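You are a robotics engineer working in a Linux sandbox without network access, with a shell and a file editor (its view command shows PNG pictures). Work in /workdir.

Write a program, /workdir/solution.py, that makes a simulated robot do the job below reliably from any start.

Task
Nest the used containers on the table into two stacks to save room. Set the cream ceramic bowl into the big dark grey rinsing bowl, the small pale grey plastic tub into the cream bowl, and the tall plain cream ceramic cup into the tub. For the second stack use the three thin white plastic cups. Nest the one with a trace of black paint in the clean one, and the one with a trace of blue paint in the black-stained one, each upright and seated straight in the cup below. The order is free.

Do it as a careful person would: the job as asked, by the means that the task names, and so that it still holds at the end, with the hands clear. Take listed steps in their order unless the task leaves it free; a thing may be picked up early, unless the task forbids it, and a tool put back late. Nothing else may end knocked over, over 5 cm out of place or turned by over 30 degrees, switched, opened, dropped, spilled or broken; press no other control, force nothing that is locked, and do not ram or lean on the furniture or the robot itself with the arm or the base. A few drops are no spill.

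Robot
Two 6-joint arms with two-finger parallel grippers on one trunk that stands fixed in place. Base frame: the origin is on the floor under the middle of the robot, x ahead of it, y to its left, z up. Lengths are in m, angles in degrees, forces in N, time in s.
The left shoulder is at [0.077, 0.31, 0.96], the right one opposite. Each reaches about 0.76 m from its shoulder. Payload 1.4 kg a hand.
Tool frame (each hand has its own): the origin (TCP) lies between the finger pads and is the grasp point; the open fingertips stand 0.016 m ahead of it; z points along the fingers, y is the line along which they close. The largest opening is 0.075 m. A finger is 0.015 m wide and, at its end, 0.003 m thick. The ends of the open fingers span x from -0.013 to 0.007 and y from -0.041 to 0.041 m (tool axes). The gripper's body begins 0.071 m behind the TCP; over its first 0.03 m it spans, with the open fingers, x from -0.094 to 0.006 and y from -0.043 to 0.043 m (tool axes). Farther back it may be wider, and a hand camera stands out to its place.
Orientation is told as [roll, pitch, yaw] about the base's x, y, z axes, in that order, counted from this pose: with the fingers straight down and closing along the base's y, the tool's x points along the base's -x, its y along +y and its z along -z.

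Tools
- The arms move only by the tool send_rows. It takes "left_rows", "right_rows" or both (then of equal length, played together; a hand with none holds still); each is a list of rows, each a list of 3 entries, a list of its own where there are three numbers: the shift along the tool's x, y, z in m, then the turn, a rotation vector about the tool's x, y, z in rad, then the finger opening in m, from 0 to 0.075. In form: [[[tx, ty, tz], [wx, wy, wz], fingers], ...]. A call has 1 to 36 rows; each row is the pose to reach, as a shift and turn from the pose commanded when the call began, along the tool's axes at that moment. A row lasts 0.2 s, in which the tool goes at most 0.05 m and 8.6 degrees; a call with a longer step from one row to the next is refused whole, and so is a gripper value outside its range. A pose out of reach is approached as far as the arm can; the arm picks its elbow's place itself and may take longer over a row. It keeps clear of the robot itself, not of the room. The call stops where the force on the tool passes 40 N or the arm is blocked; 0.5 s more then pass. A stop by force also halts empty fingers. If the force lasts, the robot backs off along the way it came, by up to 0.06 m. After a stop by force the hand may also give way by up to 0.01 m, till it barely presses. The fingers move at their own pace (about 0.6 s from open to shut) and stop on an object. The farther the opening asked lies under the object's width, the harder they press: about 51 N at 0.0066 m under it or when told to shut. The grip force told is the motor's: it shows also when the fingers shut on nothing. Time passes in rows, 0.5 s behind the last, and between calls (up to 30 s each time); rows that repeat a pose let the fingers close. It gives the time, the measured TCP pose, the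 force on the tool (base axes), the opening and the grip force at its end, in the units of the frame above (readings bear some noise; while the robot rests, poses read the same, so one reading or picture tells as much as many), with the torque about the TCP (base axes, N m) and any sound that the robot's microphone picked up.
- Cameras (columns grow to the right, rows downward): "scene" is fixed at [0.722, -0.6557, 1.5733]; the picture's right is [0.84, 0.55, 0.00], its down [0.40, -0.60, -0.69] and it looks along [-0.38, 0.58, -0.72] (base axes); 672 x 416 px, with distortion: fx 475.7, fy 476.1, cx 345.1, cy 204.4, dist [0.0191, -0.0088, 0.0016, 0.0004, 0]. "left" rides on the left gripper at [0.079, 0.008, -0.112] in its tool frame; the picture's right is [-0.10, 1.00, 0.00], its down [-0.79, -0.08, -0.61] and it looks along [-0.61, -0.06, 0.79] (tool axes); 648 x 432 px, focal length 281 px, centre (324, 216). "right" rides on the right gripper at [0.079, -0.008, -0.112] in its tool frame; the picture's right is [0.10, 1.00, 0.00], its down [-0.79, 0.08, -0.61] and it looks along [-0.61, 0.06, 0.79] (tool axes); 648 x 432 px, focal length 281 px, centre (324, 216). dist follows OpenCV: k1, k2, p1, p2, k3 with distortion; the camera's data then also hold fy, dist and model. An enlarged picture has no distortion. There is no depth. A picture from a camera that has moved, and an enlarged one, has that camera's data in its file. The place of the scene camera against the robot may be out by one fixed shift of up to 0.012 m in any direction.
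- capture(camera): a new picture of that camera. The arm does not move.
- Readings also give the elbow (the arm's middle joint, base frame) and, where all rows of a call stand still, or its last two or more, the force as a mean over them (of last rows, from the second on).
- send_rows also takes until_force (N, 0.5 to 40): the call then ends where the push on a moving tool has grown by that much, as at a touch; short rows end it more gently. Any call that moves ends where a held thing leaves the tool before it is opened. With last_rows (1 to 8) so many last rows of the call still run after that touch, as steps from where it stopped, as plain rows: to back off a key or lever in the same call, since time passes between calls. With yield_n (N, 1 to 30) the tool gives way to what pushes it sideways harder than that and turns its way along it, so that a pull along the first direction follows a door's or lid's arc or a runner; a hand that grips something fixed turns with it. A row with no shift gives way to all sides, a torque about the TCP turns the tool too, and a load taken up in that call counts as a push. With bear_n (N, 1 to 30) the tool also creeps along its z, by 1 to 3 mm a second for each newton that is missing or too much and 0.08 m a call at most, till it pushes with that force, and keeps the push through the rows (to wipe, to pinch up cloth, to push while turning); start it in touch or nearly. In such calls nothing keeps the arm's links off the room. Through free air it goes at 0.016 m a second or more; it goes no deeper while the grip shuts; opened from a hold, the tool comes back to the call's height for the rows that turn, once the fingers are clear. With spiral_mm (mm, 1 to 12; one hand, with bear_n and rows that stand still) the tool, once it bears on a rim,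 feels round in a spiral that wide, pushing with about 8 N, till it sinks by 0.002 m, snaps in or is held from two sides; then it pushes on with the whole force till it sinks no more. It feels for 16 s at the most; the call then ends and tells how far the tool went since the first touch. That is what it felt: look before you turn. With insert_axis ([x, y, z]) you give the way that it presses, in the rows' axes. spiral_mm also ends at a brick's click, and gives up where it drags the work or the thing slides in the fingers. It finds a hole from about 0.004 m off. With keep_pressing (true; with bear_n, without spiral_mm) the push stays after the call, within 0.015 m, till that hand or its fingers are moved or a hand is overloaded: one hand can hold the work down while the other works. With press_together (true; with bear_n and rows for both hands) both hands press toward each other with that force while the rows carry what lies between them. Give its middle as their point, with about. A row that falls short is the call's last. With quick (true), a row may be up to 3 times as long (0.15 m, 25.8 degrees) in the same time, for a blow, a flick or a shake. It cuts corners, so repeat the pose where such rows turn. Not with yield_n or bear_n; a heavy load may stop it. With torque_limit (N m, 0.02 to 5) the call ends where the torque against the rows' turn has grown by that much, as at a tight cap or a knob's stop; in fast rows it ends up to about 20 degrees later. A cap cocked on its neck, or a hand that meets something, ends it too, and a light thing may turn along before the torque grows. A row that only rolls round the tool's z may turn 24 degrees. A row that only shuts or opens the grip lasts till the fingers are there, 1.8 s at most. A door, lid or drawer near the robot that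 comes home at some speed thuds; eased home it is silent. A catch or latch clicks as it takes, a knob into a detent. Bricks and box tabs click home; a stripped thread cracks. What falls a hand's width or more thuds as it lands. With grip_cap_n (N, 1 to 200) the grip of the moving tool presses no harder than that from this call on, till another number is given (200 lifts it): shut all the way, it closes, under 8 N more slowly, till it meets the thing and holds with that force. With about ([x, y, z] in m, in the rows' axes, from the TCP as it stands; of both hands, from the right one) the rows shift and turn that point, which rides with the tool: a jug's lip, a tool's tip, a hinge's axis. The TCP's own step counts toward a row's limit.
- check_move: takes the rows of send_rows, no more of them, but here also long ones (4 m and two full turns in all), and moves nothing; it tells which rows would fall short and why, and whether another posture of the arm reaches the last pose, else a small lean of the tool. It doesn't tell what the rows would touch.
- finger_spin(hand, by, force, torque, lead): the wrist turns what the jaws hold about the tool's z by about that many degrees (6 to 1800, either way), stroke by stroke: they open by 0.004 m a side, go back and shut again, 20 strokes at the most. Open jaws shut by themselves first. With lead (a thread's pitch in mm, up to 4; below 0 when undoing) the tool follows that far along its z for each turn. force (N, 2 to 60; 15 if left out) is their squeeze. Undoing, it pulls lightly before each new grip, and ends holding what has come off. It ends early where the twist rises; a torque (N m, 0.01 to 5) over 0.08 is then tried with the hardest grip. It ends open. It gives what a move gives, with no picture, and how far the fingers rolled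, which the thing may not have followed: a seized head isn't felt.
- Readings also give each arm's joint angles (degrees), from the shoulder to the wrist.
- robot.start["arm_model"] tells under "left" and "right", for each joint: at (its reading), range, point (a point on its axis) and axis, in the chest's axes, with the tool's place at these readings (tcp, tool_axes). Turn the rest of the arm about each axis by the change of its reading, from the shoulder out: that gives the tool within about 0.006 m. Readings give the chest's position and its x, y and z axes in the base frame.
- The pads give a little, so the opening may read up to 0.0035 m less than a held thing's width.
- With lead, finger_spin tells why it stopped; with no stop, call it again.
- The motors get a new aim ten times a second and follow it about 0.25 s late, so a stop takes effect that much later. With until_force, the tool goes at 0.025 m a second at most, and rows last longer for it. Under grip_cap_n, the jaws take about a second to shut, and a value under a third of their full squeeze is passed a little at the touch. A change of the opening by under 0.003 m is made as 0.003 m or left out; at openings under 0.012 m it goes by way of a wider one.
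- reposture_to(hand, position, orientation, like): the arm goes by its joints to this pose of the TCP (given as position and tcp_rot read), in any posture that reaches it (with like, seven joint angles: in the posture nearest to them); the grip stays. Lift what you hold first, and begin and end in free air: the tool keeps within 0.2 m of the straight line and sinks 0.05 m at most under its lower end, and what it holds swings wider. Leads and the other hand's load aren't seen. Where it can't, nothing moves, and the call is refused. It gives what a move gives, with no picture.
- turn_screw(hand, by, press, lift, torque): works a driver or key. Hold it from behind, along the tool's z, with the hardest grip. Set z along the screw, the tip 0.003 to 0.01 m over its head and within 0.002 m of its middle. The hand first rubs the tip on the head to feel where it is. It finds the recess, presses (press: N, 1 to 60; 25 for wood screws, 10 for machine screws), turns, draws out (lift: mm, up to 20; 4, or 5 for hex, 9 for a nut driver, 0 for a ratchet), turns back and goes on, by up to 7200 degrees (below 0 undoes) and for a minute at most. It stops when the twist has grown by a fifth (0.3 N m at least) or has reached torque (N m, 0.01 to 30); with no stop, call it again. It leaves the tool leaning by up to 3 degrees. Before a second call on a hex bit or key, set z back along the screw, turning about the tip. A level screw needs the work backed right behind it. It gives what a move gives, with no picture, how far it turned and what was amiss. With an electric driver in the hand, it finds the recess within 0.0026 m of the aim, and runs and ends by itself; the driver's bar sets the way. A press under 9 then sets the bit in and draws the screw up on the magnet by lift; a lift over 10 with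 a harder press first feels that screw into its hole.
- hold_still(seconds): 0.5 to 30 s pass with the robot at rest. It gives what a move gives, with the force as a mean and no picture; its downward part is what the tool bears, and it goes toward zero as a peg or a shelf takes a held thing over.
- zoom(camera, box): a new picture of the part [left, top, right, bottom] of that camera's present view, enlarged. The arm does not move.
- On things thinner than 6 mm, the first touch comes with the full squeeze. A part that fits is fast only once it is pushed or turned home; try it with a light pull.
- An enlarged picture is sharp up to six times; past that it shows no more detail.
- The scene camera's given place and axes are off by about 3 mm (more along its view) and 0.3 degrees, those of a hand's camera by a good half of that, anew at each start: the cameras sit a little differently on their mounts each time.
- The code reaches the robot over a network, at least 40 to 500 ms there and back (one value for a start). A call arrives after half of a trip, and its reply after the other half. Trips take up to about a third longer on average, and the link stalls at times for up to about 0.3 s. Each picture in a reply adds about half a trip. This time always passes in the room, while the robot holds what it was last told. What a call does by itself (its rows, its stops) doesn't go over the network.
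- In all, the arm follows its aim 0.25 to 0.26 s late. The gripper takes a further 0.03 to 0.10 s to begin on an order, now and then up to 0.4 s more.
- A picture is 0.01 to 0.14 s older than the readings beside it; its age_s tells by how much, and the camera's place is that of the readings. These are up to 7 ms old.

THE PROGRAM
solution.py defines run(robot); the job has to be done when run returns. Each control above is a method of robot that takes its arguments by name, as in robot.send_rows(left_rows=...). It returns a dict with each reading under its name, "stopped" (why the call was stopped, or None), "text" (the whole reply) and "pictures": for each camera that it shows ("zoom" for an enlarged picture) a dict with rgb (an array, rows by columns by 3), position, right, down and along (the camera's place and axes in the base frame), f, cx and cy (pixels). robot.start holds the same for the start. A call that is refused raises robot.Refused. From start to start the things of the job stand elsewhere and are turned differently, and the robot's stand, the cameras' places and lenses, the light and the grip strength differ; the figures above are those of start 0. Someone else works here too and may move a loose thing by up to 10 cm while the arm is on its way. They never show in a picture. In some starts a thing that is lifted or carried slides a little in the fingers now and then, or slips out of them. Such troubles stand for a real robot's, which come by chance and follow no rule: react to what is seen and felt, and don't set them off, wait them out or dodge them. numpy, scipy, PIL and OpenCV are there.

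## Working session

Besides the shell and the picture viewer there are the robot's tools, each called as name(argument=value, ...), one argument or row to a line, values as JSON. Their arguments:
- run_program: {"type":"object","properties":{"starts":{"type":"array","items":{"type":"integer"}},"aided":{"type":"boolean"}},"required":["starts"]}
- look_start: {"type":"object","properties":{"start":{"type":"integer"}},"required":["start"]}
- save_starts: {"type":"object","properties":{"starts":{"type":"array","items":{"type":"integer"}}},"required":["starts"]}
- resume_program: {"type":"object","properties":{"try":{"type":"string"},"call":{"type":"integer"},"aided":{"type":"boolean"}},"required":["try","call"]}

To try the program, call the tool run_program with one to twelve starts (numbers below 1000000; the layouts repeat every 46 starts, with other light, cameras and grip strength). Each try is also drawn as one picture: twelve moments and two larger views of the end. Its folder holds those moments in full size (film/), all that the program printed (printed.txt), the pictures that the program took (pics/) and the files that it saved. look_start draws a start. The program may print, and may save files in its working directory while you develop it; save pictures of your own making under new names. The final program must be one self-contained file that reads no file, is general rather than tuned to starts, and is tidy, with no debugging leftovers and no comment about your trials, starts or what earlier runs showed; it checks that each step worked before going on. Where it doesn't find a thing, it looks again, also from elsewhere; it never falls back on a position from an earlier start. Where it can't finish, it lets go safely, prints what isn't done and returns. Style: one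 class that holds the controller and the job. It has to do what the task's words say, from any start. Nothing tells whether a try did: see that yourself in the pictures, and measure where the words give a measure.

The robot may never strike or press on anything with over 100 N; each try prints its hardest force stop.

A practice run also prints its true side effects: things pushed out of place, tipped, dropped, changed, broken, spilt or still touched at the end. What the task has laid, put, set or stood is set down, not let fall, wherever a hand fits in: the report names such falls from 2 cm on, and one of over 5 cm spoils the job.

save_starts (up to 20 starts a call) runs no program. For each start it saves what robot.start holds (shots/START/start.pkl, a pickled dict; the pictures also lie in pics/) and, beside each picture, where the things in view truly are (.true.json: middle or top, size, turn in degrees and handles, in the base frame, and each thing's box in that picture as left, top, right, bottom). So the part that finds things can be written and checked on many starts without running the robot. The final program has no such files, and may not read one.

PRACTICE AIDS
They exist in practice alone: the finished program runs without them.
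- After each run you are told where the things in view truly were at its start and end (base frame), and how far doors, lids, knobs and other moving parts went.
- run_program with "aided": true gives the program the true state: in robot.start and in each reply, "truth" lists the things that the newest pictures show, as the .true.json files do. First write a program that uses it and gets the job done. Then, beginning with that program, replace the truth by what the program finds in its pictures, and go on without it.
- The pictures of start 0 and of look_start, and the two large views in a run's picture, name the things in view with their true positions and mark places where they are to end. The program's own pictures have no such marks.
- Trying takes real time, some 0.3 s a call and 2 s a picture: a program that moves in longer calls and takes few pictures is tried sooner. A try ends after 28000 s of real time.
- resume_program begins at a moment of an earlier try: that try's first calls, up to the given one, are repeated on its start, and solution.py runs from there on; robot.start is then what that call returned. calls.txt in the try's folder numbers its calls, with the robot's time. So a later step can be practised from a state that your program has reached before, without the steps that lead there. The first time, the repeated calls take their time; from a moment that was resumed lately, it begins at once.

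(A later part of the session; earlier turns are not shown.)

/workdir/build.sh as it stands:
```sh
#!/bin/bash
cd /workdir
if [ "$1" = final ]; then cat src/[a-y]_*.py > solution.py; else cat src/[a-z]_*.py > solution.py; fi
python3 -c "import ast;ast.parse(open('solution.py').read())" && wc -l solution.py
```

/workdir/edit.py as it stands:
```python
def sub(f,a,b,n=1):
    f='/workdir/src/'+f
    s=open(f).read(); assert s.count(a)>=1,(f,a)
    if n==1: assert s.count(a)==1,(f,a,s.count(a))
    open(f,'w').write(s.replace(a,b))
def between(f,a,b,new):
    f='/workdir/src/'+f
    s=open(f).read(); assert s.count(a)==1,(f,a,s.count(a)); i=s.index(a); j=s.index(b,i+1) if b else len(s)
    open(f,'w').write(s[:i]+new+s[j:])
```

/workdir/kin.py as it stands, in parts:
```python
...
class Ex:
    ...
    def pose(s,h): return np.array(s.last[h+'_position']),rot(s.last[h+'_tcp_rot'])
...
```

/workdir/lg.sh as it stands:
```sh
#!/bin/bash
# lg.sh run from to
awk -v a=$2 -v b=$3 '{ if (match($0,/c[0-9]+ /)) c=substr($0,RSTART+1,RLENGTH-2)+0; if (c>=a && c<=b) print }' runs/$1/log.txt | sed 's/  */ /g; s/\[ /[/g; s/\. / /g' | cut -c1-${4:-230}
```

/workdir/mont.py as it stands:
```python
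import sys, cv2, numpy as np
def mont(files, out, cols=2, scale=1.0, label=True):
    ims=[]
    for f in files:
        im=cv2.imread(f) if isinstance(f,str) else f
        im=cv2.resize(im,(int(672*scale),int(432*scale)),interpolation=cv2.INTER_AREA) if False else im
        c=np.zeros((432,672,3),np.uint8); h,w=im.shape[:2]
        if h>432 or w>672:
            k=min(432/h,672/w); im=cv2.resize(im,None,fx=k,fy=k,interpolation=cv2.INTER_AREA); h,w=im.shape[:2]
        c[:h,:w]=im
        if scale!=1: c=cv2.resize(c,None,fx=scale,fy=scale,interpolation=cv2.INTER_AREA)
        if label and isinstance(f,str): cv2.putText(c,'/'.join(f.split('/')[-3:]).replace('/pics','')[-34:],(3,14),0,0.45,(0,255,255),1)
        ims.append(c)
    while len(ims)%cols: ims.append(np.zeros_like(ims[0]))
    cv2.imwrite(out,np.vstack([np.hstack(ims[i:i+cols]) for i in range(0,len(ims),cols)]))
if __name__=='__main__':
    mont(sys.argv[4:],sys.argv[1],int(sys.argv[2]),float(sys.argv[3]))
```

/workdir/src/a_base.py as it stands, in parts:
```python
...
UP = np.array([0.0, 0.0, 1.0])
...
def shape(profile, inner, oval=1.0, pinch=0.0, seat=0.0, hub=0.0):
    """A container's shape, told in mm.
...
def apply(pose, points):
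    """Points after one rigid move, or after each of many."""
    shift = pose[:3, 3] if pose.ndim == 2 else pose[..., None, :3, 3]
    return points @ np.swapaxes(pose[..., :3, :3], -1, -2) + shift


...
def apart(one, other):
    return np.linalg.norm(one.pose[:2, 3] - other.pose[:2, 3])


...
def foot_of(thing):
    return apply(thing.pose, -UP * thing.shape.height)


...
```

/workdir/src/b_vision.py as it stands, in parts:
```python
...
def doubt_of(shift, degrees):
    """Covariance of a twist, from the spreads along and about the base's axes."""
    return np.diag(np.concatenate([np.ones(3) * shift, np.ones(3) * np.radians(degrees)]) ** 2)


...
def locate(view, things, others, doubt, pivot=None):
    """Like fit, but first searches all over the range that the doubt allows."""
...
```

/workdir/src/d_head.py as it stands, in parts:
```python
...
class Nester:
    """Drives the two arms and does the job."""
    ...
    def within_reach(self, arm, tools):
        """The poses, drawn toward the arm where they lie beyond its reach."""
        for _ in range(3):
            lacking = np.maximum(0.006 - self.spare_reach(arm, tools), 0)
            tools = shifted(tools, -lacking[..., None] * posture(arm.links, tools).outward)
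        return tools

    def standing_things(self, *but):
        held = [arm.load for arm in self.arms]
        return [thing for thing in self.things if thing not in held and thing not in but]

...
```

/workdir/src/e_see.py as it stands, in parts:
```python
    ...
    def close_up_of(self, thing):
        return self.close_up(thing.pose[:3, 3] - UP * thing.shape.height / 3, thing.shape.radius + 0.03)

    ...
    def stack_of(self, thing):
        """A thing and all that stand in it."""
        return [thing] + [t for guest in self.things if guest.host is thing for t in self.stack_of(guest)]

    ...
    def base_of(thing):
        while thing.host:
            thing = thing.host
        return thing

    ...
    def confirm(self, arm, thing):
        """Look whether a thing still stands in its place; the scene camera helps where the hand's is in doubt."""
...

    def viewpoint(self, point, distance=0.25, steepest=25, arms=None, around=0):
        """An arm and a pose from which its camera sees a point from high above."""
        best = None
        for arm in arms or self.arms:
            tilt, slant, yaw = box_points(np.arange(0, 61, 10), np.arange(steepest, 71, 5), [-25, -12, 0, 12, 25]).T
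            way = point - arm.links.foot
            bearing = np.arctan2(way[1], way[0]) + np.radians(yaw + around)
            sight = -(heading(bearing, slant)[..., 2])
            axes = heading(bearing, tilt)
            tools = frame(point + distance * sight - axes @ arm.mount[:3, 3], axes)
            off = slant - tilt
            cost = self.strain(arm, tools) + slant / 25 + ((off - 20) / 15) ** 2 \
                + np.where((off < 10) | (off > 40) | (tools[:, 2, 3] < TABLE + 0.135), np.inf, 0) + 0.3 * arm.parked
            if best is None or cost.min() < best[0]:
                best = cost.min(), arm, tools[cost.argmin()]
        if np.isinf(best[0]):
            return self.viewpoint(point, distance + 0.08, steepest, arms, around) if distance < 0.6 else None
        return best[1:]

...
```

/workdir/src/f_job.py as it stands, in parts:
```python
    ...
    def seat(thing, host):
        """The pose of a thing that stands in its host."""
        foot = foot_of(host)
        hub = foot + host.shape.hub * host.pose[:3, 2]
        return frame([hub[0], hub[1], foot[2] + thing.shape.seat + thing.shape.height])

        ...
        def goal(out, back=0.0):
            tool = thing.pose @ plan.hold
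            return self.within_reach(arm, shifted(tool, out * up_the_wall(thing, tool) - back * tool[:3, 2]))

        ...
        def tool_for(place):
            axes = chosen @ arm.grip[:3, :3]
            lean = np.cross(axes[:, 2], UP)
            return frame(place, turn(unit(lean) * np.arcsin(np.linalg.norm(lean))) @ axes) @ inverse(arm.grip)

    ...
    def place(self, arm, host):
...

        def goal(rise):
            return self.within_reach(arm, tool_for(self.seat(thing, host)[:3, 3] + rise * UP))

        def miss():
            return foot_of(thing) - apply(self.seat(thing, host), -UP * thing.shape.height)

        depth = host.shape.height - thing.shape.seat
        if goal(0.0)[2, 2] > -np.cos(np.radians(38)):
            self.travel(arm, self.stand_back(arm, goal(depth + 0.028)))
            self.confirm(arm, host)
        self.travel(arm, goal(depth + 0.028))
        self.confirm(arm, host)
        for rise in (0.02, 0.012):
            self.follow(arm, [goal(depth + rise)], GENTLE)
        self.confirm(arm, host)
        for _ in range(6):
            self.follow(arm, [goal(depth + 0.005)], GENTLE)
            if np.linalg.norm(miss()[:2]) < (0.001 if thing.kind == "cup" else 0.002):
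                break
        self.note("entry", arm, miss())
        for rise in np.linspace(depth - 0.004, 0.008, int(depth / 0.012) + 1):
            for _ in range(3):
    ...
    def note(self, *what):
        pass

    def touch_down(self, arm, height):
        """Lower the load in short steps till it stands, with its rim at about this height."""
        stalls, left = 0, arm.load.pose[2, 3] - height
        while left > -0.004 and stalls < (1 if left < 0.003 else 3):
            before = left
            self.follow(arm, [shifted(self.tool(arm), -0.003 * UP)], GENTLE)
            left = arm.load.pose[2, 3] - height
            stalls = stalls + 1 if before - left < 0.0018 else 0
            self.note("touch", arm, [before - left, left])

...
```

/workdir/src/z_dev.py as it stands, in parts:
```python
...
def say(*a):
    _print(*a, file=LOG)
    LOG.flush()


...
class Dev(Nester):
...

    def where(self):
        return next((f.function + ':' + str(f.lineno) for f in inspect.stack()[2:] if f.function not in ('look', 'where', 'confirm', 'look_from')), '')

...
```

run_program(
  starts=[9,10,3,5],
  aided=true,
)

```text
start 9: the program ran to its end; ended at 312 s after 221 calls; force stops 0; side effects: none; picture: runs/015_start9/film.png
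truly, at the start (base frame, m): blank bowl middle [0.472, 0.407, 0.778], turned -106.0 degrees; grey rinsing bowl middle [0.51, 0.05, 0.782], turned -90.0 degrees; shard tub middle [0.58, 0.25, 0.78], turned -90.0 degrees; blank cup middle [0.749, -0.167, 0.795], turned -3.0 degrees; black paint cup middle [0.414, -0.139, 0.778], turned -40.0 degrees; mixing cup middle [0.571, -0.123, 0.778], turned -113.0 degrees; blue paint cup middle [0.489, -0.318, 0.778], turned 175.0 degrees
truly, at the end (base frame, m): blank bowl middle [0.514, 0.046, 0.79], turned -152.0 degrees; grey rinsing bowl middle [0.514, 0.052, 0.782], turned -90.0 degrees; shard tub middle [0.516, 0.05, 0.807], turned -105.0 degrees; blank cup middle [0.515, 0.049, 0.825], turned -14.0 degrees; black paint cup middle [0.573, -0.122, 0.81], turned -47.0 degrees; mixing cup middle [0.573, -0.122, 0.778], turned -114.0 degrees; blue paint cup middle [0.573, -0.122, 0.842], turned -146.0 degrees; blank tile middle [0.45, -0.6, 0.754], turned -90.0 degrees
truly, parts that move: kitchen scale tare button slides from 0 (shut) to 2 (open) mm: -0 at the start, -0 to -0 on the way, -0 at the end; lilac turntable turns from 0 (shut) to 360 (open) degrees: -0 at the start, -0 to -0 on the way, -0 at the end
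END [('mug', 5.8), ('tub', 0.6), ('bowl', 0.4), ('black', 0.7), ('blue', 1.6)] truth [('bowl', 3), ('tub', 6), ('mug', 6), ('blue', 1)]
END t311 calls 221 cpu 36

start 10: the program ran to its end; ended at 300 s after 215 calls; force stops 0; side effects: none; picture: runs/015_start10/film.png
truly, at the start (base frame, m): blank bowl middle [0.426, 0.282, 0.778], turned -179.0 degrees; grey rinsing bowl middle [0.498, -0.018, 0.782], turned 7.0 degrees; shard tub middle [0.58, 0.2, 0.78], turned -90.0 degrees; blank cup middle [0.711, -0.02, 0.795], turned -38.0 degrees; black paint cup middle [0.358, -0.287, 0.778], turned 4.0 degrees; mixing cup middle [0.377, -0.196, 0.778], turned 92.0 degrees; blue paint cup middle [0.483, -0.359, 0.778], turned 30.0 degrees
truly, at the end (base frame, m): blank bowl middle [0.501, -0.017, 0.785], turned 137.0 degrees; grey rinsing bowl middle [0.499, -0.018, 0.782], turned 7.0 degrees; shard tub middle [0.499, -0.017, 0.803], turned -138.0 degrees; blank cup middle [0.499, -0.018, 0.822], turned -31.0 degrees; black paint cup middle [0.376, -0.191, 0.809], turned 20.0 degrees; mixing cup middle [0.376, -0.191, 0.778], turned 95.0 degrees; blue paint cup middle [0.376, -0.191, 0.841], turned 55.0 degrees; blank tile middle [0.45, -0.65, 0.754], turned -90.0 degrees
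truly, parts that move: lilac turntable turns from 0 (shut) to 360 (open) degrees: -0 at the start, -0 to -0 on the way, -0 at the end; kitchen scale tare button slides from 0 (shut) to 2 (open) mm: -0 at the start, -0 to -0 on the way, -0 at the end
END [('bowl', 1.5), ('mug', 0.8), ('tub', 2.1), ('black', 0.4), ('blue', 0.5)] truth [('bowl', 2), ('tub', 1), ('mug', 1)]
END t298 calls 215 cpu 36

start 3: the program ran to its end; ended at 330 s after 207 calls; force stops 0; side effects: none; picture: runs/015_start3/film.png
truly, at the start (base frame, m): blank bowl middle [0.436, 0.278, 0.778], turned 178.0 degrees; grey rinsing bowl middle [0.487, -0.016, 0.782], turned -7.0 degrees; shard tub middle [0.58, 0.2, 0.78], turned -90.0 degrees; blank cup middle [0.706, -0.213, 0.795], turned -82.0 degrees; black paint cup middle [0.483, -0.295, 0.778], turned -83.0 degrees; mixing cup middle [0.567, -0.183, 0.778], turned 159.0 degrees; blue paint cup middle [0.575, -0.319, 0.778], turned -93.0 degrees
truly, at the end (base frame, m): blank bowl middle [0.488, -0.016, 0.785], turned 122.0 degrees; grey rinsing bowl middle [0.489, -0.015, 0.782], turned -6.0 degrees; shard tub middle [0.49, -0.016, 0.802], turned -103.0 degrees; blank cup middle [0.489, -0.015, 0.821], turned -72.0 degrees; black paint cup middle [0.567, -0.182, 0.81], turned -87.0 degrees; mixing cup middle [0.567, -0.182, 0.778], turned 158.0 degrees; blue paint cup middle [0.566, -0.182, 0.842], turned -87.0 degrees; blank tile middle [0.45, -0.65, 0.754], turned -90.0 degrees
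truly, parts that move: lilac turntable turns from 0 (shut) to 360 (open) degrees: -0 at the start, -0 to -0 on the way, -0 at the end; kitchen scale tare button slides from 0 (shut) to 2 (open) mm: -0 at the start, -0 to -0 on the way, -0 at the end
END [('mug', 3.6), ('bowl', 1.6), ('tub', 1.9), ('blue', 0.8), ('black', 0.6)] truth [('bowl', 1), ('tub', 4), ('mug', 4), ('blue', 1)]
END t328 calls 207 cpu 35

start 5: the program ran to its end; ended at 318 s after 204 calls; force stops 0; side effects: none; picture: runs/015_start5/film.png
truly, at the start (base frame, m): blank bowl middle [0.422, 0.262, 0.778], turned 104.0 degrees; grey rinsing bowl middle [0.51, 0.0, 0.782], turned -90.0 degrees; shard tub middle [0.58, 0.2, 0.78], turned -90.0 degrees; blank cup middle [0.677, -0.015, 0.795], turned 180.0 degrees; black paint cup middle [0.433, -0.216, 0.778], turned -33.0 degrees; mixing cup middle [0.552, -0.187, 0.778], turned 149.0 degrees; blue paint cup middle [0.525, -0.334, 0.778], turned -82.0 degrees; kitchen scale tare button middle [0.668, 0.169, 0.769], slid to -0.0 (shut 0.0, open 0.002)
truly, at the end (base frame, m): blank bowl middle [0.511, -0.003, 0.789], turned 82.0 degrees; grey rinsing bowl middle [0.511, 0.0, 0.782], turned -90.0 degrees; shard tub middle [0.512, -0.003, 0.807], turned -87.0 degrees; blank cup middle [0.511, -0.004, 0.825], turned 150.0 degrees; black paint cup middle [0.555, -0.187, 0.809], turned -32.0 degrees; mixing cup middle [0.555, -0.187, 0.778], turned 148.0 degrees; blue paint cup middle [0.554, -0.188, 0.842], turned -47.0 degrees; blank tile middle [0.45, -0.65, 0.754], turned -90.0 degrees
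truly, parts that move: kitchen scale tare button slides from 0 (shut) to 2 (open) mm: -0 at the start, -0 to -0 on the way, -0 at the end; lilac turntable turns from 0 (shut) to 360 (open) degrees: -0 at the start, -0 to -0 on the way, -0 at the end
END [('black', 0.6), ('blue', 1.0), ('bowl', 1.1), ('tub', 3.2), ('mug', 3.9)] truth [('bowl', 2), ('tub', 4), ('mug', 4), ('black', 1), ('blue', 1)]
END t316 calls 204 cpu 36
```

```bash
cd /workdir; for r in 9 10 3 5; do echo == $r; grep -E "REL|PLAN|seat|!!|False|None" runs/015_start$r/log.txt | sed 's/  */ /g' | cut -c1-170; done
```

```text
== 9
SURVEY dz6.6 [('mug', None, [751.0, -162.0]), ('basin', None, [516.0, 55.0]), ('cup', None, [575.0, -117.0]), ('tub', None, [585.0, 255.0]), ('bowl', None, [479.0, 411.0]
 place cup None 0.00/0 [0. 0. 0.]
 place cup None 0.00/0 [0. 0. 0.]
PLAN bowl True ('left', 20, 1, (1.0, 0), 1.28)
PLAN bowl True ('left', 20, 1, (1.0, 0), 1.08)
 REL bowl hand [-0.5 -0.4] scene [ 1.8 -5.2] 0.80/103 0.55/84 truth [ 1. -5.]
 c58 seat [-4.3 0.3 12.6 0.4 74.8] F [ 4. -2. -0.]
PLAN tub True ('left', 20, 1, (1.0, 0), 0.17)
 REL tub hand [ 0.3 -0.4] scene [-0.1 -0. ] 0.72/109 0.66/185 truth [0. 0.]
 c96 seat [ 1.1 0.4 14.7 0.6 71. ] F [ 5. -3. -2.]
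PLAN mug True ('right', 65, 1, (1.0, 0), 4.72)
 place tub None 0.00/0 [0. 0. 0.]
 place tub None 0.00/0 [0. 0. 0.]
 REL mug hand [ 0.7 -1.7] scene [ 3.2 -0.4] 0.86/82 0.55/264 truth [ 2. -1.]
 c143 seat [ 3.5 6. 5. 5.9 76.1] F [0. 2. 0.]
PLAN black cup True ('right', 30, 1, (1.0, 0), 0.12)
 REL black cup hand [ 0. -0.1] scene [-0.5 -0.7] 0.91/100 0.92/104 truth [ 0. -1.]
 c178 seat [-0.9 -0.2 32.6 0.5 71.2] F [ 0. 0. -0.]
PLAN blue cup True ('right', 30, 1, (1.0, 0), 0.17)
 REL blue cup hand [0.2 1.1] scene [0.1 0.8] 0.93/110 0.86/132 truth [0. 1.]
 c217 seat [ 0.8 0.5 31.3 0.6 68.1] F [-0. 0. 0.]
 c220 seat [ 2.5 5.2 4.1 5.8 86.5] F [1. 1. 0.]
 c221 seat [ 0.3 0.4 30.4 1.6 85.8] F [1. 1. 0.]
== 10
SURVEY dz-0.1 [('basin', None, [497.0, -20.0]), ('bowl', None, [425.0, 279.0]), ('mug', None, [709.0, -22.0]), ('tub', None, [579.0, 197.0]), ('cup', 'clean', [376.0, -19
PLAN bowl True ('left', 20, -1, (1.0, 0), 1.31)
PLAN bowl True ('left', 20, -1, (1.0, 0), 1.11)
 REL bowl hand [ 0.8 -1. ] scene [2.9 1.3] 0.74/128 0.67/96 truth [2. 1.]
 c61 seat [ 2.7 -1.8 5.5 0.9 76.2] F [-1. 2. -2.]
PLAN tub True ('left', 20, -1, (1.0, 0), 0.22)
 REL tub hand [-0.5 -0.6] scene [0.8 1.4] 0.82/140 0.69/161 truth [-1. 1.]
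 c98 seat [-0.3 -0.6 17.3 1.2 74. ] F [ 7. -6. 3.]
PLAN mug True ('right', 65, 1, (1.0, 0), 5.8)
 place tub None 0.00/0 [0. 0. 0.]
 REL mug hand [-1.6 -1.5] scene [1. 1.4] 0.90/82 0.70/189 truth [-1. 1.]
 c139 seat [-1.8 0.4 6.3 1.2 75.5] F [0. 2. 0.]
PLAN black cup True ('right', 20, -1, (1.0, 0), 0.01)
 REL black cup hand [-0.8 -0.7] scene [0.5 1.2] 0.84/104 0.81/124 truth [0. 0.]
 c174 seat [-1. 0.3 30.9 0.4 66.5] F [0. 2. 0.]
PLAN blue cup True ('right', 20, -1, (1.0, 0), 0.01)
 REL blue cup hand [-1.7 -0.8] scene [0.1 0.6] 0.79/113 0.71/201 truth [-1. 0.]
 c211 seat [-0.2 0.7 31.7 0.7 66.7] F [-1. 1. -0.]
 c214 seat [-1.4 -0.3 5. 0.8 89.4] F [0. 1. 0.]
 c215 seat [ 1. 1.2 33. 0.5 80. ] F [0. 1. 0.]
== 3
SURVEY dz6.6 [('basin', None, [487.0, -20.0]), ('mug', None, [706.0, -218.0]), ('bowl', None, [437.0, 274.0]), ('tub', None, [580.0, 196.0]), ('cup', 'clean', [567.0, -18
PLAN bowl True ('left', 20, -1, (1.0, 0), 1.4)
PLAN bowl True ('left', 20, -1, (1.0, 0), 1.2)
 REL bowl hand [ 0.1 -0.7] scene [ 5.2 -0.1] 0.81/120 0.70/96 truth [ 3. -2.]
 c60 seat [-1.1 -0.6 8.3 1.7 77. ] F [ 2. -1. -1.]
PLAN tub True ('left', 20, 1, (1.0, 0), 0.19)
 REL tub hand [ 0. -1.8] scene [-0. -0.7] 0.82/74 0.71/141 truth [ 0. -1.]
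 c95 seat [ 2. 1.6 16. 1.5 71.1] F [ 6. -4. -0.]
PLAN mug True ('right', 50, 1, (1.0, 0), 1.4)
 REL mug hand [ 0.7 -1.6] scene [ 1.9 -0.5] 0.89/87 0.63/222 truth [ 0. -2.]
 c138 seat [ 0.5 -3.7 7.3 3.1 86.1] F [1. 0. 0.]
PLAN black cup True ('right', 20, -1, (1.0, 0), 0.03)
 REL black cup hand [-1.6 0. ] scene [-0.9 0.2] 0.78/114 0.84/109 truth [-1. 0.]
 c171 seat [-0.9 -0.2 31.7 1.4 70.5] F [0. 2. 1.]
PLAN blue cup True ('right', 30, -1, (1.0, 0), 0.12)
 REL blue cup hand [-0.8 -0.7] scene [0.3 0.8] 0.82/103 0.75/186 truth [-1. 0.]
 c203 seat [-0. -0.1 30.9 0.1 68.6] F [0. 1. 0.]
 c206 seat [ 1.7 1.6 5.1 3.6 91.8] F [-0. 1. 0.]
 c207 seat [ 0.7 0.7 32.1 0.8 85. ] F [-0. 1. 0.]
== 5
SURVEY dz6.8 [('cup', 'clean', [553.0, -182.0]), ('cup', 'black', [434.0, -211.0]), ('cup', 'blue', [525.0, -329.0]), ('basin', None, [511.0, 4.0]), ('bowl', None, [423.0
PLAN bowl True ('left', 20, 1, (1.0, 0), 1.3)
PLAN bowl True ('left', 20, 1, (1.0, 0), 1.1)
 REL bowl hand [ 0.8 -0.5] scene [ 0.8 -6. ] 0.70/117 0.64/98 truth [ 1. -4.]
 c47 seat [-3.6 -0.1 12.3 0.5 75.6] F [ 6. -3. -2.]
PLAN tub True ('left', 20, 1, (1.0, 0), 0.24)
 REL tub hand [-0.2 0.3] scene [-0.5 1.9] 0.75/131 0.62/184 truth [0. 0.]
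 c84 seat [-0.5 2.2 15.4 2.3 72.9] F [ 0. -0. -2.]
PLAN mug True ('right', 60, 1, (1.0, 0), 4.15)
PLAN mug True ('right', 65, -1, (1.0, 0), 4.56)
 place tub None 0.00/0 [0. 0. 0.]
 place tub None 0.63/24 [0. 0. 0.]
 REL mug hand [-0.5 -2.5] scene [-0.8 -2.5] 0.00/0 0.57/154 truth [ 0. -2.]
 c127 seat [ 2.3 1.4 4.1 4.1 77.8] F [-0. 1. 0.]
PLAN black cup True ('right', 20, 1, (1.0, 0), 0.01)
 REL black cup hand [-0.2 -0.5] scene [ 0.8 -1. ] 0.82/120 0.85/104 truth [ 0. -1.]
 c168 seat [ 2.2 0.6 30.4 0.4 73. ] F [ 0. 0. -1.]
PLAN blue cup True ('right', 20, 1, (1.0, 0), 0.07)
 REL blue cup hand [-1.2 0.1] scene [-0.6 0. ] 0.83/104 0.71/158 truth [0. 0.]
 c200 seat [-2.3 0.1 33.3 0.5 76.3] F [1. 1. 0.]
 c203 seat [-0.7 -0.6 33.5 1. 78.2] F [-0. 1. 0.]
 c204 seat [ 1.1 0.2 4.6 3.9 87.4] F [-0. 1. 0.]
```

```bash
cd /workdir && ./lg.sh 015_start9 28 60 220; ./lg.sh 015_start5 20 48 220; ls runs/015_start9/v0[345]*.jpg
```

```text
c29 t50 l grasp:1233 sup0.61/221 d[-1.4 0.1 -0.3] [-0.2 -0 0.5] w34.2 g0 F[-4 -1 2.] 
 place bowl True 0.61/149 [-0.1 0.1 0.1]
c32 t54 l grasp:1237 sup0.56/188 d[-0 -0.1 -0.4] [-0.1 -0 0 ] w34.2 g0 F[0 2 1.] 
 place bowl True 0.56/147 [-0.1 -0 0.1]
 c32 grasp [-0.5 0 0.8] F [0 2 1.]
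c36 t59 l advance:1440 sup0.62/63 d[-1.1 -0.1 -0.4] [0.1 0.1 -0.2] w5.8 g59 F[0 -1 -5.] | grip0.55/118 [-6 1.8 0.3] [-1.6 1.3 -2.4] lean3.1 z0.7845 bowl@[473 409.] z0.783 t3 y-102
c40 t67 l place:1287 sup0.60/373 d[-0.9 1.6 -2.7] [0.2 -0.6 0.2] w5.8 g59 F[0 1 -0.] | grip0.58/117 [0.4 0.9 -0.7] [-0.6 -0.1 -0.3] lean1.9 z0.8407 bowl@[513 51.] z0.840 t1 y-152
 place basin True 0.71/45 [0.4 -0.6 -1.1]
c43 t70 l place:1290 sup0.65/401 d[-0.7 -1.3 -0.3] [0.1 -0.1 -0.2] w5.8 g59 F[1 -0 -0.] | grip0.55/118 [-0.1 -0.1 -0.1] [-0 -0.1 0.5] lean0.5 z0.8257 bowl@[511 44.] z0.825 t1 y-152
 place basin True 0.71/48 [-0.1 0.1 -0.6]
 c44 entry [-0.5 -1.4 57.6] F [-0 -1 -1.]
 c45 down [-1 -0.6 -1.4] F [-2 0 -0.]
 c46 down [0.5 -1.5 0.1] F [5 -2 -1.]
 c47 down [0.3 -0.4 1.7] F [0 -1 -0.]
 c48 down [-1 -0.2 -2.5] F [-2 -1 -2.]
 c49 down [1 -0.6 0.4] F [0 -0 -1.]
c50 t78 l place:1304 sup0.60/439 d[0.3 -0.4 -0.5] [0.2 0.3 -0.5] w5.8 g59 F[0 -0 -1.] | grip0.64/93 [0.6 -0.3 -0.3] [0.4 0.6 0.2] lean0.8 z0.7680 bowl@[511 45.] z0.768 t1 y-152
 REL bowl hand [-0.5 -0.4] scene [1.8 -5.2] 0.80/103 0.55/84 truth [1 -5.]
 c52 touch [1 6.7] F [-1 -1 -1.]
 c53 touch [2.8 3.9] F [-0 -1 -1.]
 c54 touch [1.6 2.4] F [-0 1 0.]
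c58 t88 l place:1308 sup0.60/928 d[-2.3 -1.3 0.1] [-0.2 -0.4 0.4] w17.6 g0 F[4 -2 -0.] basin@[512 49.] z0.750 t0 y-90 bowl@[512 45.] z0.762 t1 y-152
 c58 seat [-4.3 0.3 12.6 0.4 74.8] F [4 -2 -0.]
PLAN tub True ('left', 20, 1, (1.0, 0), 0.17)
c20 t38 l grasp:1237 sup0.62/312 d[-0 0.1 -0 ] [-0 -0 0.] w34.2 g0 F[1 0 1.] 
 place bowl True 0.56/144 [0.1 -0 0.1]
 c20 grasp [0.1 0.5 0.2] F [1 0 1.]
c24 t44 l advance:1440 sup0.73/247 d[-1 -0.4 -0.4] [0.1 0.4 0.1] w5.4 g60 F[-0 0 -5.] | grip0.56/121 [0.4 1.7 -0.4] [-2.1 -0.1 0.8] lean3.2 z0.7821 bowl@[418 265.] z0.780 t3 y103
c28 t52 l place:1287 sup0.67/262 d[-0 0.9 -1.3] [0.4 -0.2 -0.1] w5.4 g59 F[2 0 0.] | grip0.60/120 [0.2 0.9 -0.6] [-0.6 0.2 0.3] lean1.6 z0.8413 bowl@[512 -1.] z0.840 t1 y82
 place basin True 0.67/44 [1.3 -0.4 -0.7]
c31 t56 l place:1290 sup0.69/253 d[-0.5 -1.9 -0.3] [-0 -0 -0.2] w5.4 g60 F[-4 2 -2.] | grip0.60/120 [0 0.2 -0 ] [-0.4 -0.2 -0.6] lean0.4 z0.8234 bowl@[508 -7.] z0.823 t1 y81
 place basin True 0.72/45 [-0.1 0.1 -0.3]
 c33 entry [0.5 0.5 53 ] F [2 -2 0.]
 c34 down [1 -0.7 3.9] F [1 -0 -0.]
 c35 down [0.1 -0.7 0.5] F [5 -2 -1.]
 c36 down [-0.3 0.9 -0.6] F [2 -1 0.]
 c37 down [0.4 -0.6 -0.1] F [-1 -0 -1.]
 c38 down [0.7 -0.1 1 ] F [0 -1 -0.]
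c39 t66 l place:1304 sup0.64/305 d[1.3 -0.1 0.1] [-0 0.2 -0.2] w5.4 g60 F[0 -1 -0.] | grip0.67/98 [-0 -0.5 0.8] [-0 -0 0.2] lean0.0 z0.7688 bowl@[511 -4.] z0.768 t1 y82
 REL bowl hand [0.8 -0.5] scene [0.8 -6 ] 0.70/117 0.64/98 truth [1 -4.]
 c41 touch [3.5 4.4] F [-5 2 -0.]
 c42 touch [2.7 1.7] F [-1 0 0.]
 c43 touch [0.1 1.7] F [-0 -1 0.]
c47 t77 l place:1308 sup0.62/794 d[-0.8 -1.8 0.2] [0 0.2 0.1] w17.5 g0 F[6 -3 -2.] basin@[511 -1.] z0.750 t0 y-90 bowl@[511 -4.] z0.762 t1 y81
 c47 seat [-3.6 -0.1 12.3 0.5 75.6] F [6 -3 -2.]
PLAN tub True ('left', 20, 1, (1.0, 0), 0.24)
runs/015_start9/v032.jpg
runs/015_start9/v036.jpg
runs/015_start9/v040.jpg
runs/015_start9/v043.jpg
runs/015_start9/v050.jpg
runs/015_start9/v051.jpg
runs/015_start9/v058.jpg
```

```bash
cd /workdir && python3 mont.py pics/m.png 2 1 runs/015_start9/v036.jpg runs/015_start9/v043.jpg runs/015_start9/v050.jpg runs/015_start9/v051.jpg
```

```text
(no output)
```

View /workdir/pics/m.png

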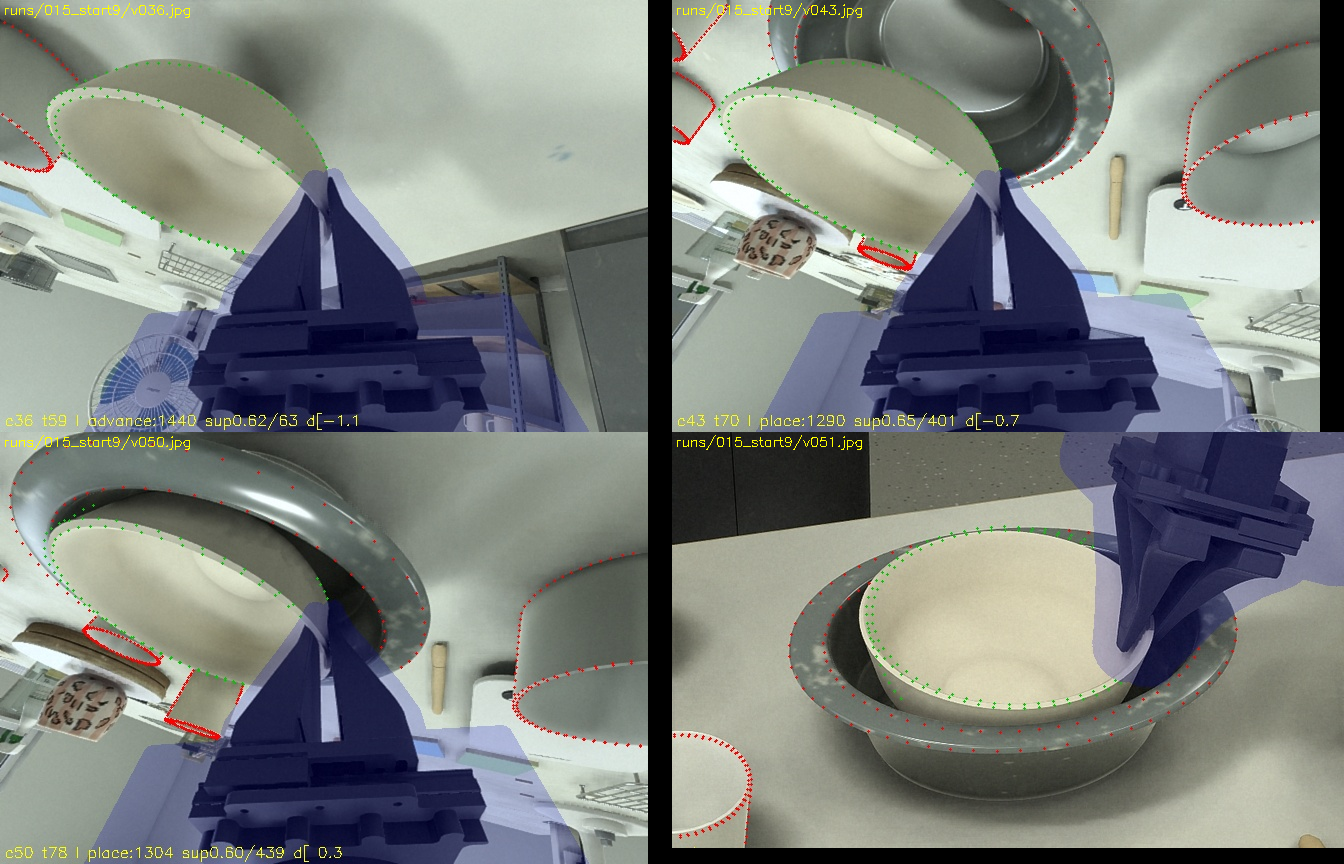

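```bash
cd /workdir && python3 - <<'E'
from edit import *
sub('e_see.py','''    def viewpoint(''','''    def cross_check(self, thing, host):
        """By how much a held thing is off its place on the map, level and against its host, in the scene camera's view."""
        view = self.close_up_of(thing)
        if view is None:
            return np.zeros(3)
        held = locate(view, [thing], self.things, doubt_of([0.004, 0.004, 0.0015], [2, 2, 0.1]))
        below = locate(view, self.stack_of(self.base_of(host)), self.things,
                       doubt_of([0.004, 0.004, 0.0015], [0.3, 0.3, 2]), host.pose[:3, 3])
        if min(held.count, below.count) < 40 or held.support < 0.6 or below.support < 0.45:
            return np.zeros(3)
        return (apply(held.move, foot_of(thing)) - foot_of(thing) - below.twist[:3]) * [1, 1, 0]

    def viewpoint(''')
sub('f_job.py','''        def goal(rise):
            return self.within_reach(arm, tool_for(self.seat(thing, host)[:3, 3] + rise * UP))

        def miss():
            return foot_of(thing) - apply(self.seat(thing, host), -UP * thing.shape.height)

        depth = host.shape.height - thing.shape.seat
''','''        def goal(rise):
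            return self.within_reach(arm, tool_for(self.seat(thing, host)[:3, 3] - bias + rise * UP))

        def miss():
            return foot_of(thing) + bias - apply(self.seat(thing, host), -UP * thing.shape.height)

        depth, bias = host.shape.height - thing.shape.seat, np.zeros(3)
''')
sub('f_job.py','''        self.confirm(arm, host)
        for _ in range(6):
''','''        self.confirm(arm, host)
        bias = 0.7 * self.cross_check(thing, host)
        self.note("bias", arm, bias)
        for _ in range(6):
''')
between('z_dev.py','    def touch_down(self, arm, height):','    def where(self):','''    def touch_down(self, arm, height):
        thing = arm.load
        host = min(self.standing_things(), key=lambda t: apart(t, thing) - 0.01 * t.pose[2, 3])
        T = self.robot.truth
        if thing.name in T and host.name in T:
            say('   REL', thing.name, 'truth', np.array(T[thing.name][1]['centre'][:2]) * 1000 - np.array(T[host.name][1]['centre'][:2]) * 1000)
        Nester.touch_down(self, arm, height)

''')
E
./build.sh
```

```text
1672 solution.py
```

run_program(
  starts=[4,11,12,13,14,15,16,17,18,19,52,53],
  aided=true,
)

```text
start 4: the program ran to its end; ended at 391 s after 221 calls; force stops 0; side effects: none; picture: runs/016_start4/film.png
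truly, at the start (base frame, m): blank bowl middle [0.329, 0.244, 0.778], turned -79.0 degrees; grey rinsing bowl middle [0.378, -0.013, 0.782], turned 14.0 degrees; shard tub middle [0.53, 0.2, 0.78], turned -90.0 degrees; blank cup middle [0.671, -0.253, 0.795], turned -132.0 degrees; black paint cup middle [0.368, -0.18, 0.778], turned 48.0 degrees; mixing cup middle [0.506, -0.191, 0.778], turned -51.0 degrees; blue paint cup middle [0.477, -0.352, 0.778], turned 45.0 degrees; kitchen scale tare button middle [0.618, 0.169, 0.769], slid to -0.0 (shut 0.0, open 0.002); wooden stirring stick middle [0.65, 0.11, 0.754], turned 0.0 degrees
truly, at the end (base frame, m): blank bowl middle [0.378, -0.015, 0.79], turned -102.0 degrees; grey rinsing bowl middle [0.379, -0.015, 0.782], turned 14.0 degrees; shard tub middle [0.377, -0.015, 0.807], turned -122.0 degrees; blank cup middle [0.376, -0.015, 0.826], turned -96.0 degrees; black paint cup middle [0.508, -0.19, 0.809], turned 45.0 degrees; mixing cup middle [0.508, -0.19, 0.778], turned -52.0 degrees; blue paint cup middle [0.508, -0.19, 0.841], turned 72.0 degrees; blank tile middle [0.4, -0.65, 0.754], turned -90.0 degrees; blank tile middle [0.4, -0.78, 0.754], turned -90.0 degrees
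truly, parts that move: kitchen scale tare button slides from 0 (shut) to 2 (open) mm: -0 at the start, -0 to -0 on the way, -0 at the end; lilac turntable turns from 0 (shut) to 360 (open) degrees: -0 at the start, -0 to -0 on the way, -0 at the end
Setback: the tub is no longer where it was.
  at c58 t148
  regain c65 ['tub'] [452. 229. 809.] lean 0
END [('mug', 1.9), ('bowl', 1.5), ('black', 1.0), ('blue', 1.2), ('tub', 1.1)] truth [('bowl', 3), ('tub', 2), ('mug', 2), ('blue', 1)]
END t390 calls 221 cpu 117

start 11: the simulator could not run this start; take another

start 12: the simulator could not run this start; take another

start 13: the simulator could not run this start; take another

start 14: the program ran to its end; ended at 638 s after 295 calls; force stops 0; side effects: none; picture: runs/016_start14/film.png
truly, at the start (base frame, m): blank bowl middle [0.439, 0.343, 0.778], turned 51.0 degrees; grey rinsing bowl middle [0.504, 0.055, 0.782], turned 105.0 degrees; shard tub middle [0.63, 0.25, 0.78], turned -90.0 degrees; blank cup middle [0.704, -0.024, 0.795], turned -173.0 degrees; black paint cup middle [0.434, -0.166, 0.778], turned -104.0 degrees; mixing cup middle [0.623, -0.136, 0.778], turned -9.0 degrees; blue paint cup middle [0.571, -0.249, 0.778], turned 81.0 degrees
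truly, at the end (base frame, m): blank bowl middle [0.507, 0.059, 0.789], turned 22.0 degrees; grey rinsing bowl middle [0.507, 0.057, 0.782], turned 105.0 degrees; shard tub middle [0.507, 0.059, 0.806], turned -127.0 degrees; blank cup middle [0.506, 0.059, 0.825], turned 102.0 degrees; black paint cup middle [0.628, -0.13, 0.809], turned -107.0 degrees; mixing cup middle [0.628, -0.13, 0.778], turned -9.0 degrees; blue paint cup middle [0.628, -0.13, 0.841], turned 98.0 degrees
truly, parts that move: lilac turntable turns from 0 (shut) to 360 (open) degrees: -0 at the start, -0 to -0 on the way, -0 at the end; kitchen scale tare button slides from 0 (shut) to 2 (open) mm: -0 at the start, -0 to -0 on the way, -0 at the end
Setback: the bowl slipped out of the fingers.
  at c50 t157
  regain c51 ['bowl'] [399. 401. 807.] lean 0
Setback: the bowl is no longer where it was.
  at c58 t166
  regain c61 ['bowl'] [450. 444. 808.] lean 1
Setback: the mug slipped out of the fingers.
  at c148 t345
  regain c154 ['mug'] [693.  29. 841.] lean 0
Setback: the mug slipped out of the fingers.
  at c170 t398
  regain c177 ['mug'] [683.  -3. 841.] lean 0
END [('black', 0.7), ('tub', 1.1), ('blue', 0.8), ('bowl', 1.7), ('mug', 2.4)] truth [('bowl', 1), ('tub', 2), ('mug', 2), ('blue', 1)]
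END t636 calls 295 cpu 139

start 15: the simulator could not run this start; take another

start 16: the simulator could not run this start; take another

start 17: the program ran to its end; ended at 418 s after 236 calls; force stops 0; side effects: none; picture: runs/016_start17/film.png
truly, at the start (base frame, m): blank bowl middle [0.445, 0.302, 0.778], turned 103.0 degrees; grey rinsing bowl middle [0.535, -0.081, 0.782], turned 7.0 degrees; shard tub middle [0.63, 0.15, 0.78], turned -90.0 degrees; blank cup middle [0.723, -0.222, 0.795], turned 101.0 degrees; black paint cup middle [0.44, -0.361, 0.778], turned 135.0 degrees; mixing cup middle [0.57, -0.24, 0.778], turned -90.0 degrees; blue paint cup middle [0.558, -0.381, 0.778], turned 84.0 degrees
truly, at the end (base frame, m): blank bowl middle [0.541, -0.088, 0.785], turned 61.0 degrees; grey rinsing bowl middle [0.538, -0.089, 0.782], turned 10.0 degrees; shard tub middle [0.539, -0.09, 0.803], turned -110.0 degrees; blank cup middle [0.539, -0.089, 0.821], turned 118.0 degrees; black paint cup middle [0.572, -0.235, 0.809], turned 151.0 degrees; mixing cup middle [0.572, -0.235, 0.778], turned -88.0 degrees; blue paint cup middle [0.571, -0.235, 0.841], turned 79.0 degrees
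truly, parts that move: lilac turntable turns from 0 (shut) to 360 (open) degrees: -0 at the start, -0 to -0 on the way, -0 at the end; kitchen scale tare button slides from 0 (shut) to 2 (open) mm: -0 at the start, -0 to -0 on the way, -0 at the end
Setback: the tub is no longer where it was.
  at c69 t148
  regain c72 ['tub'] [633. 223. 812.] lean 0
END [('bowl', 1.4), ('mug', 2.1), ('blue', 0.5), ('black', 1.4), ('tub', 5.1)] truth [('bowl', 3), ('tub', 2), ('mug', 2), ('blue', 1)]
END t418 calls 236 cpu 128

start 18: the program ran to its end; ended at 417 s after 212 calls; force stops 0; side effects: none; picture: runs/016_start18/film.png
truly, at the start (base frame, m): blank bowl middle [0.421, 0.235, 0.778], turned -89.0 degrees; grey rinsing bowl middle [0.456, -0.008, 0.782], turned 73.0 degrees; shard tub middle [0.58, 0.2, 0.78], turned -90.0 degrees; blank cup middle [0.7, -0.24, 0.795], turned -18.0 degrees; black paint cup middle [0.396, -0.286, 0.778], turned -78.0 degrees; mixing cup middle [0.535, -0.191, 0.778], turned 178.0 degrees; blue paint cup middle [0.552, -0.325, 0.778], turned 102.0 degrees
truly, at the end (base frame, m): blank bowl middle [0.453, -0.009, 0.785], turned -132.0 degrees; grey rinsing bowl middle [0.453, -0.008, 0.782], turned 73.0 degrees; shard tub middle [0.453, -0.008, 0.802], turned -116.0 degrees; blank cup middle [0.453, -0.008, 0.821], turned 11.0 degrees; black paint cup middle [0.537, -0.19, 0.809], turned -62.0 degrees; mixing cup middle [0.537, -0.19, 0.778], turned 176.0 degrees; blue paint cup middle [0.537, -0.19, 0.841], turned 119.0 degrees; blank tile middle [0.45, -0.65, 0.754], turned -90.0 degrees
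truly, parts that move: kitchen scale tare button slides from 0 (shut) to 2 (open) mm: -0 at the start, -0 to -0 on the way, -0 at the end; lilac turntable turns from 0 (shut) to 360 (open) degrees: -0 at the start, -0 to -0 on the way, -0 at the end
END [('mug', 1.3), ('bowl', 0.8), ('tub', 2.8), ('black', 0.5), ('blue', 1.6)] truth [('bowl', 1), ('tub', 1), ('mug', 1), ('blue', 1)]
END t416 calls 212 cpu 119

start 19: the simulator could not run this start; take another

start 52: the simulator could not run this start; take another

start 53: the simulator could not run this start; take another
```

```bash
cd /workdir; ls runs | tail -14; free -m; df -h /workdir | tail -1; du -sh runs; nproc; uptime; ls runs/016_start11 2>/dev/null | head; ./lg.sh 016_start14 30 66 200;  ./lg.sh 016_start14 135 182 200
```

```text
015_start5
015_start9
016_start11
016_start12
016_start13
016_start14
016_start15
016_start16
016_start17
016_start18
016_start19
016_start4
016_start52
016_start53
               total        used        free      shared  buff/cache   available
Mem:            3984         324        3377          13         504        3659
Swap:              0           0           0
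/dev/vda        252G  3.2G   79G   4% /
1.8G	runs
2
 05:09:31 up  2:58,  0 users,  load average: 0.16, 1.45, 7.28
log.txt
pics
printed.txt
solution.py
c31 t54 r look_at:1035 sup0.59/485 d[2.8 1.7 -2.4] [-0.2 0 0 ] w75.0 g0 F[3 1 3.] 
 place cup True 0.67/166 [-0.6 -0.2 0.7]
PLAN bowl True ('left', 20, 1, (1.0, 0), 1.33)
c36 t68 l tie:1049 sup0.58/904 d[-6.1 -0.5 6.1] [-0.1 -1.7 -1.1] w75.0 g0 F[-7 3 -5.] 
PLAN bowl True ('left', 20, 1, (1.0, 0), 1.13)
c39 t78 l grasp:1242 sup0.62/317 d[-1.4 1.1 0.9] [-0.4 -1 -0.9] w34.2 g0 F[2 2 3.] 
 place bowl True 0.64/130 [-0.2 -0.1 0.3]
c42 t90 l grasp:1245 sup0.65/314 d[-0.9 0.2 -0.3] [-0.4 -0 0.4] w34.2 g0 F[-0 0 2.] 
 place bowl True 0.63/149 [-0.2 0.1 0.2]
c45 t146 l grasp:1249 sup0.60/302 d[-0.2 0.2 0.1] [0.1 -0.1 -0 ] w34.2 g0 F[0 1 2.] 
 place bowl True 0.53/146 [-0.2 0 0.2]
 c45 grasp [1.6 -0.2 0.1] F [0 1 2.]
c49 t153 l advance:1454 sup0.72/142 d[-1.2 -0.3 -0.4] [-0 0.2 -0.1] w3.8 g57 F[1 1 -4.] | grip0.55/116 [-6.9 4.4 1.1] [-2.4 0.2 -3.2] lean2.9 z0.7833 bowl@[440 348.] z0.781 t2 y58
 !! call 50 stopped in row 5 (left hand): the held thing left the tool; the commanded pose is now the measured one []
Setback: the bowl slipped out of the fingers.
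 at c50 t157
c51 t157 l search_views:1139 sup0.63/185 d[1.2 -0 0.5] [-0.1 -0.3 -0.2] w0.0 g42 F[2 -1 -2.] 
 regain c51 ['bowl'] [399 401 807.] lean 0
PLAN bowl True ('left', 10, 1, (1.0, 0), 1.23)
c54 t162 l grasp:1242 sup0.64/331 d[0.1 -0.3 1.7] [-0.1 -0.2 -0 ] w34.0 g0 F[-2 -3 -1.] bowl@[404 397.] z0.750 t0 y62
 place bowl True 0.66/151 [0 0 0.]
c57 t166 l grasp:1245 sup0.39/260 d[0.8 -0.8 0.8] [-0.1 0 0.4] w34.0 g0 F[-2 -1 2.] bowl@[455 440.] z0.750 t0 y61
 place bowl False 0.18/142 [0 0 0.]
 place bowl False 0.11/157 [0 0 0.]
Setback: the bowl is no longer where it was.
 at c58 t166
c61 t172 l search_views:1139 sup0.69/134 d[0.1 -0 -0 ] [-0 0.1 0 ] w34.0 g0 F[-1 -1 -1.] 
 regain c61 ['bowl'] [450 444 808.] lean 1
PLAN bowl True ('left', 30, 1, (1.0, 0), 1.47)
c64 t178 l grasp:1242 sup0.65/199 d[0.1 -1.7 0.2] [0.1 -0 -0.1] w34.0 g0 F[1 1 -0.] 
 place bowl True 0.64/125 [-0 0 -0.]
c137 t322 r grasp:1242 sup0.64/140 d[-3.6 -1.9 -3.6] [-0.2 -0.2 -0.4] w55.0 g0 F[0 -1 3.] 
 place mug True 0.65/138 [0.3 0.1 0 ]
c139 t327 r grasp:1245 sup0.71/63 d[0 -0.5 -0.3] [-0.1 -0.1 -0 ] w55.0 g0 F[-13 -6 2.] 
 place mug True 0.71/63 [0 0 0.]
c143 t334 r grasp:1249 sup0.77/57 d[-0.8 1.5 -0.7] [-0.1 0 -0 ] w55.0 g0 F[-10 -5 2.] 
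 place mug True 0.76/57 [-0 -0 0.1]
 c143 grasp [2.4 1.5 1.9] F [-10 -5 2.]
c147 t341 r advance:1454 sup0.00/0 d[0 -0 0.] [0 0 0.] w8.4 g57 F[8 4 -4.] | grip0.49/51 [0.9 -0.2 4.1] [-1 -13.9 -0.9] lean10.0 z0.7575 mug@[718 -19.] z0.757 t9 y-148
 !! call 148 stopped in row 5 (right hand): the held thing left the tool; the commanded pose is now the measured one []
Setback: the mug slipped out of the fingers.
 at c148 t345
c149 t345 r search_views:1139 sup0.00/0 d[0 -0 0.] [0 0 0.] w0.0 g41 F[0 -1 -1.] 
c152 t353 r search_views:1141 sup0.63/32 d[-1.6 -0.1 -1.8] [0 0.3 0.2] w0.0 g41 F[5 2 -1.] 
 regain c154 ['mug'] [693 29 841.] lean 0
PLAN mug True ('left', 65, -1, (1.0, 0), 5.84)
c159 t374 l grasp:1242 sup0.59/497 d[-0.7 2.4 0.7] [0.7 -0.2 0.7] w55.0 g0 F[-3 2 2.] mug@[695 26.] z0.750 t0 y-153
 place mug True 0.69/139 [-0.4 0.4 0.1]
c162 t381 l grasp:1245 sup0.61/410 d[-0.9 1.2 -1.9] [0.3 0.1 -0 ] w55.0 g0 F[-13 4 1.] 
 place mug True 0.85/51 [-0.2 0 0 ]
c165 t386 l grasp:1249 sup0.68/213 d[-0.3 -0.6 0.2] [0.1 0.1 -0 ] w55.0 g0 F[-6 2 1.] 
 place mug True 0.80/56 [-0.1 0 -0.1]
 c165 grasp [-0.9 -0 0.7] F [-6 2 1.]
c169 t394 l advance:1454 sup0.63/372 d[-2.3 -0.3 -0.6] [0.4 -0.1 0.2] w9.2 g57 F[3 -1 -4.] | grip0.54/48 [2 -0.6 4.5] [0.6 -8.9 0.2] lean5.8 z0.7665 mug@[700 14.] z0.765 t6 y-173
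 !! call 170 stopped in row 3 (left hand): the held thing left the tool; the commanded pose is now the measured one []
Setback: the mug slipped out of the fingers.
 at c170 t398
c171 t398 l search_views:1139 sup0.65/308 d[-1.1 0.6 2.2] [0.2 -0.5 0.3] w0.0 g43 F[0 0 -1.] 
c175 t408 l search_views:1141 sup0.60/466 d[-3.7 -0.1 2.3] [-0.1 0.1 0.4] w0.0 g43 F[8 -1 -0.] 
 regain c177 ['mug'] [683 -3 841.] lean 0
PLAN mug True ('right', 55, 1, (1.0, 0), 3.62)
c182 t429 r grasp:1242 sup0.68/224 d[1.2 -1.9 1.9] [-0.4 -0.5 -0.1] w42.2 g0 F[1 -0 2.] mug@[685 -6.] z0.750 t0 y97
 place mug True 0.82/138 [0.8 0.7 -0.5]
```

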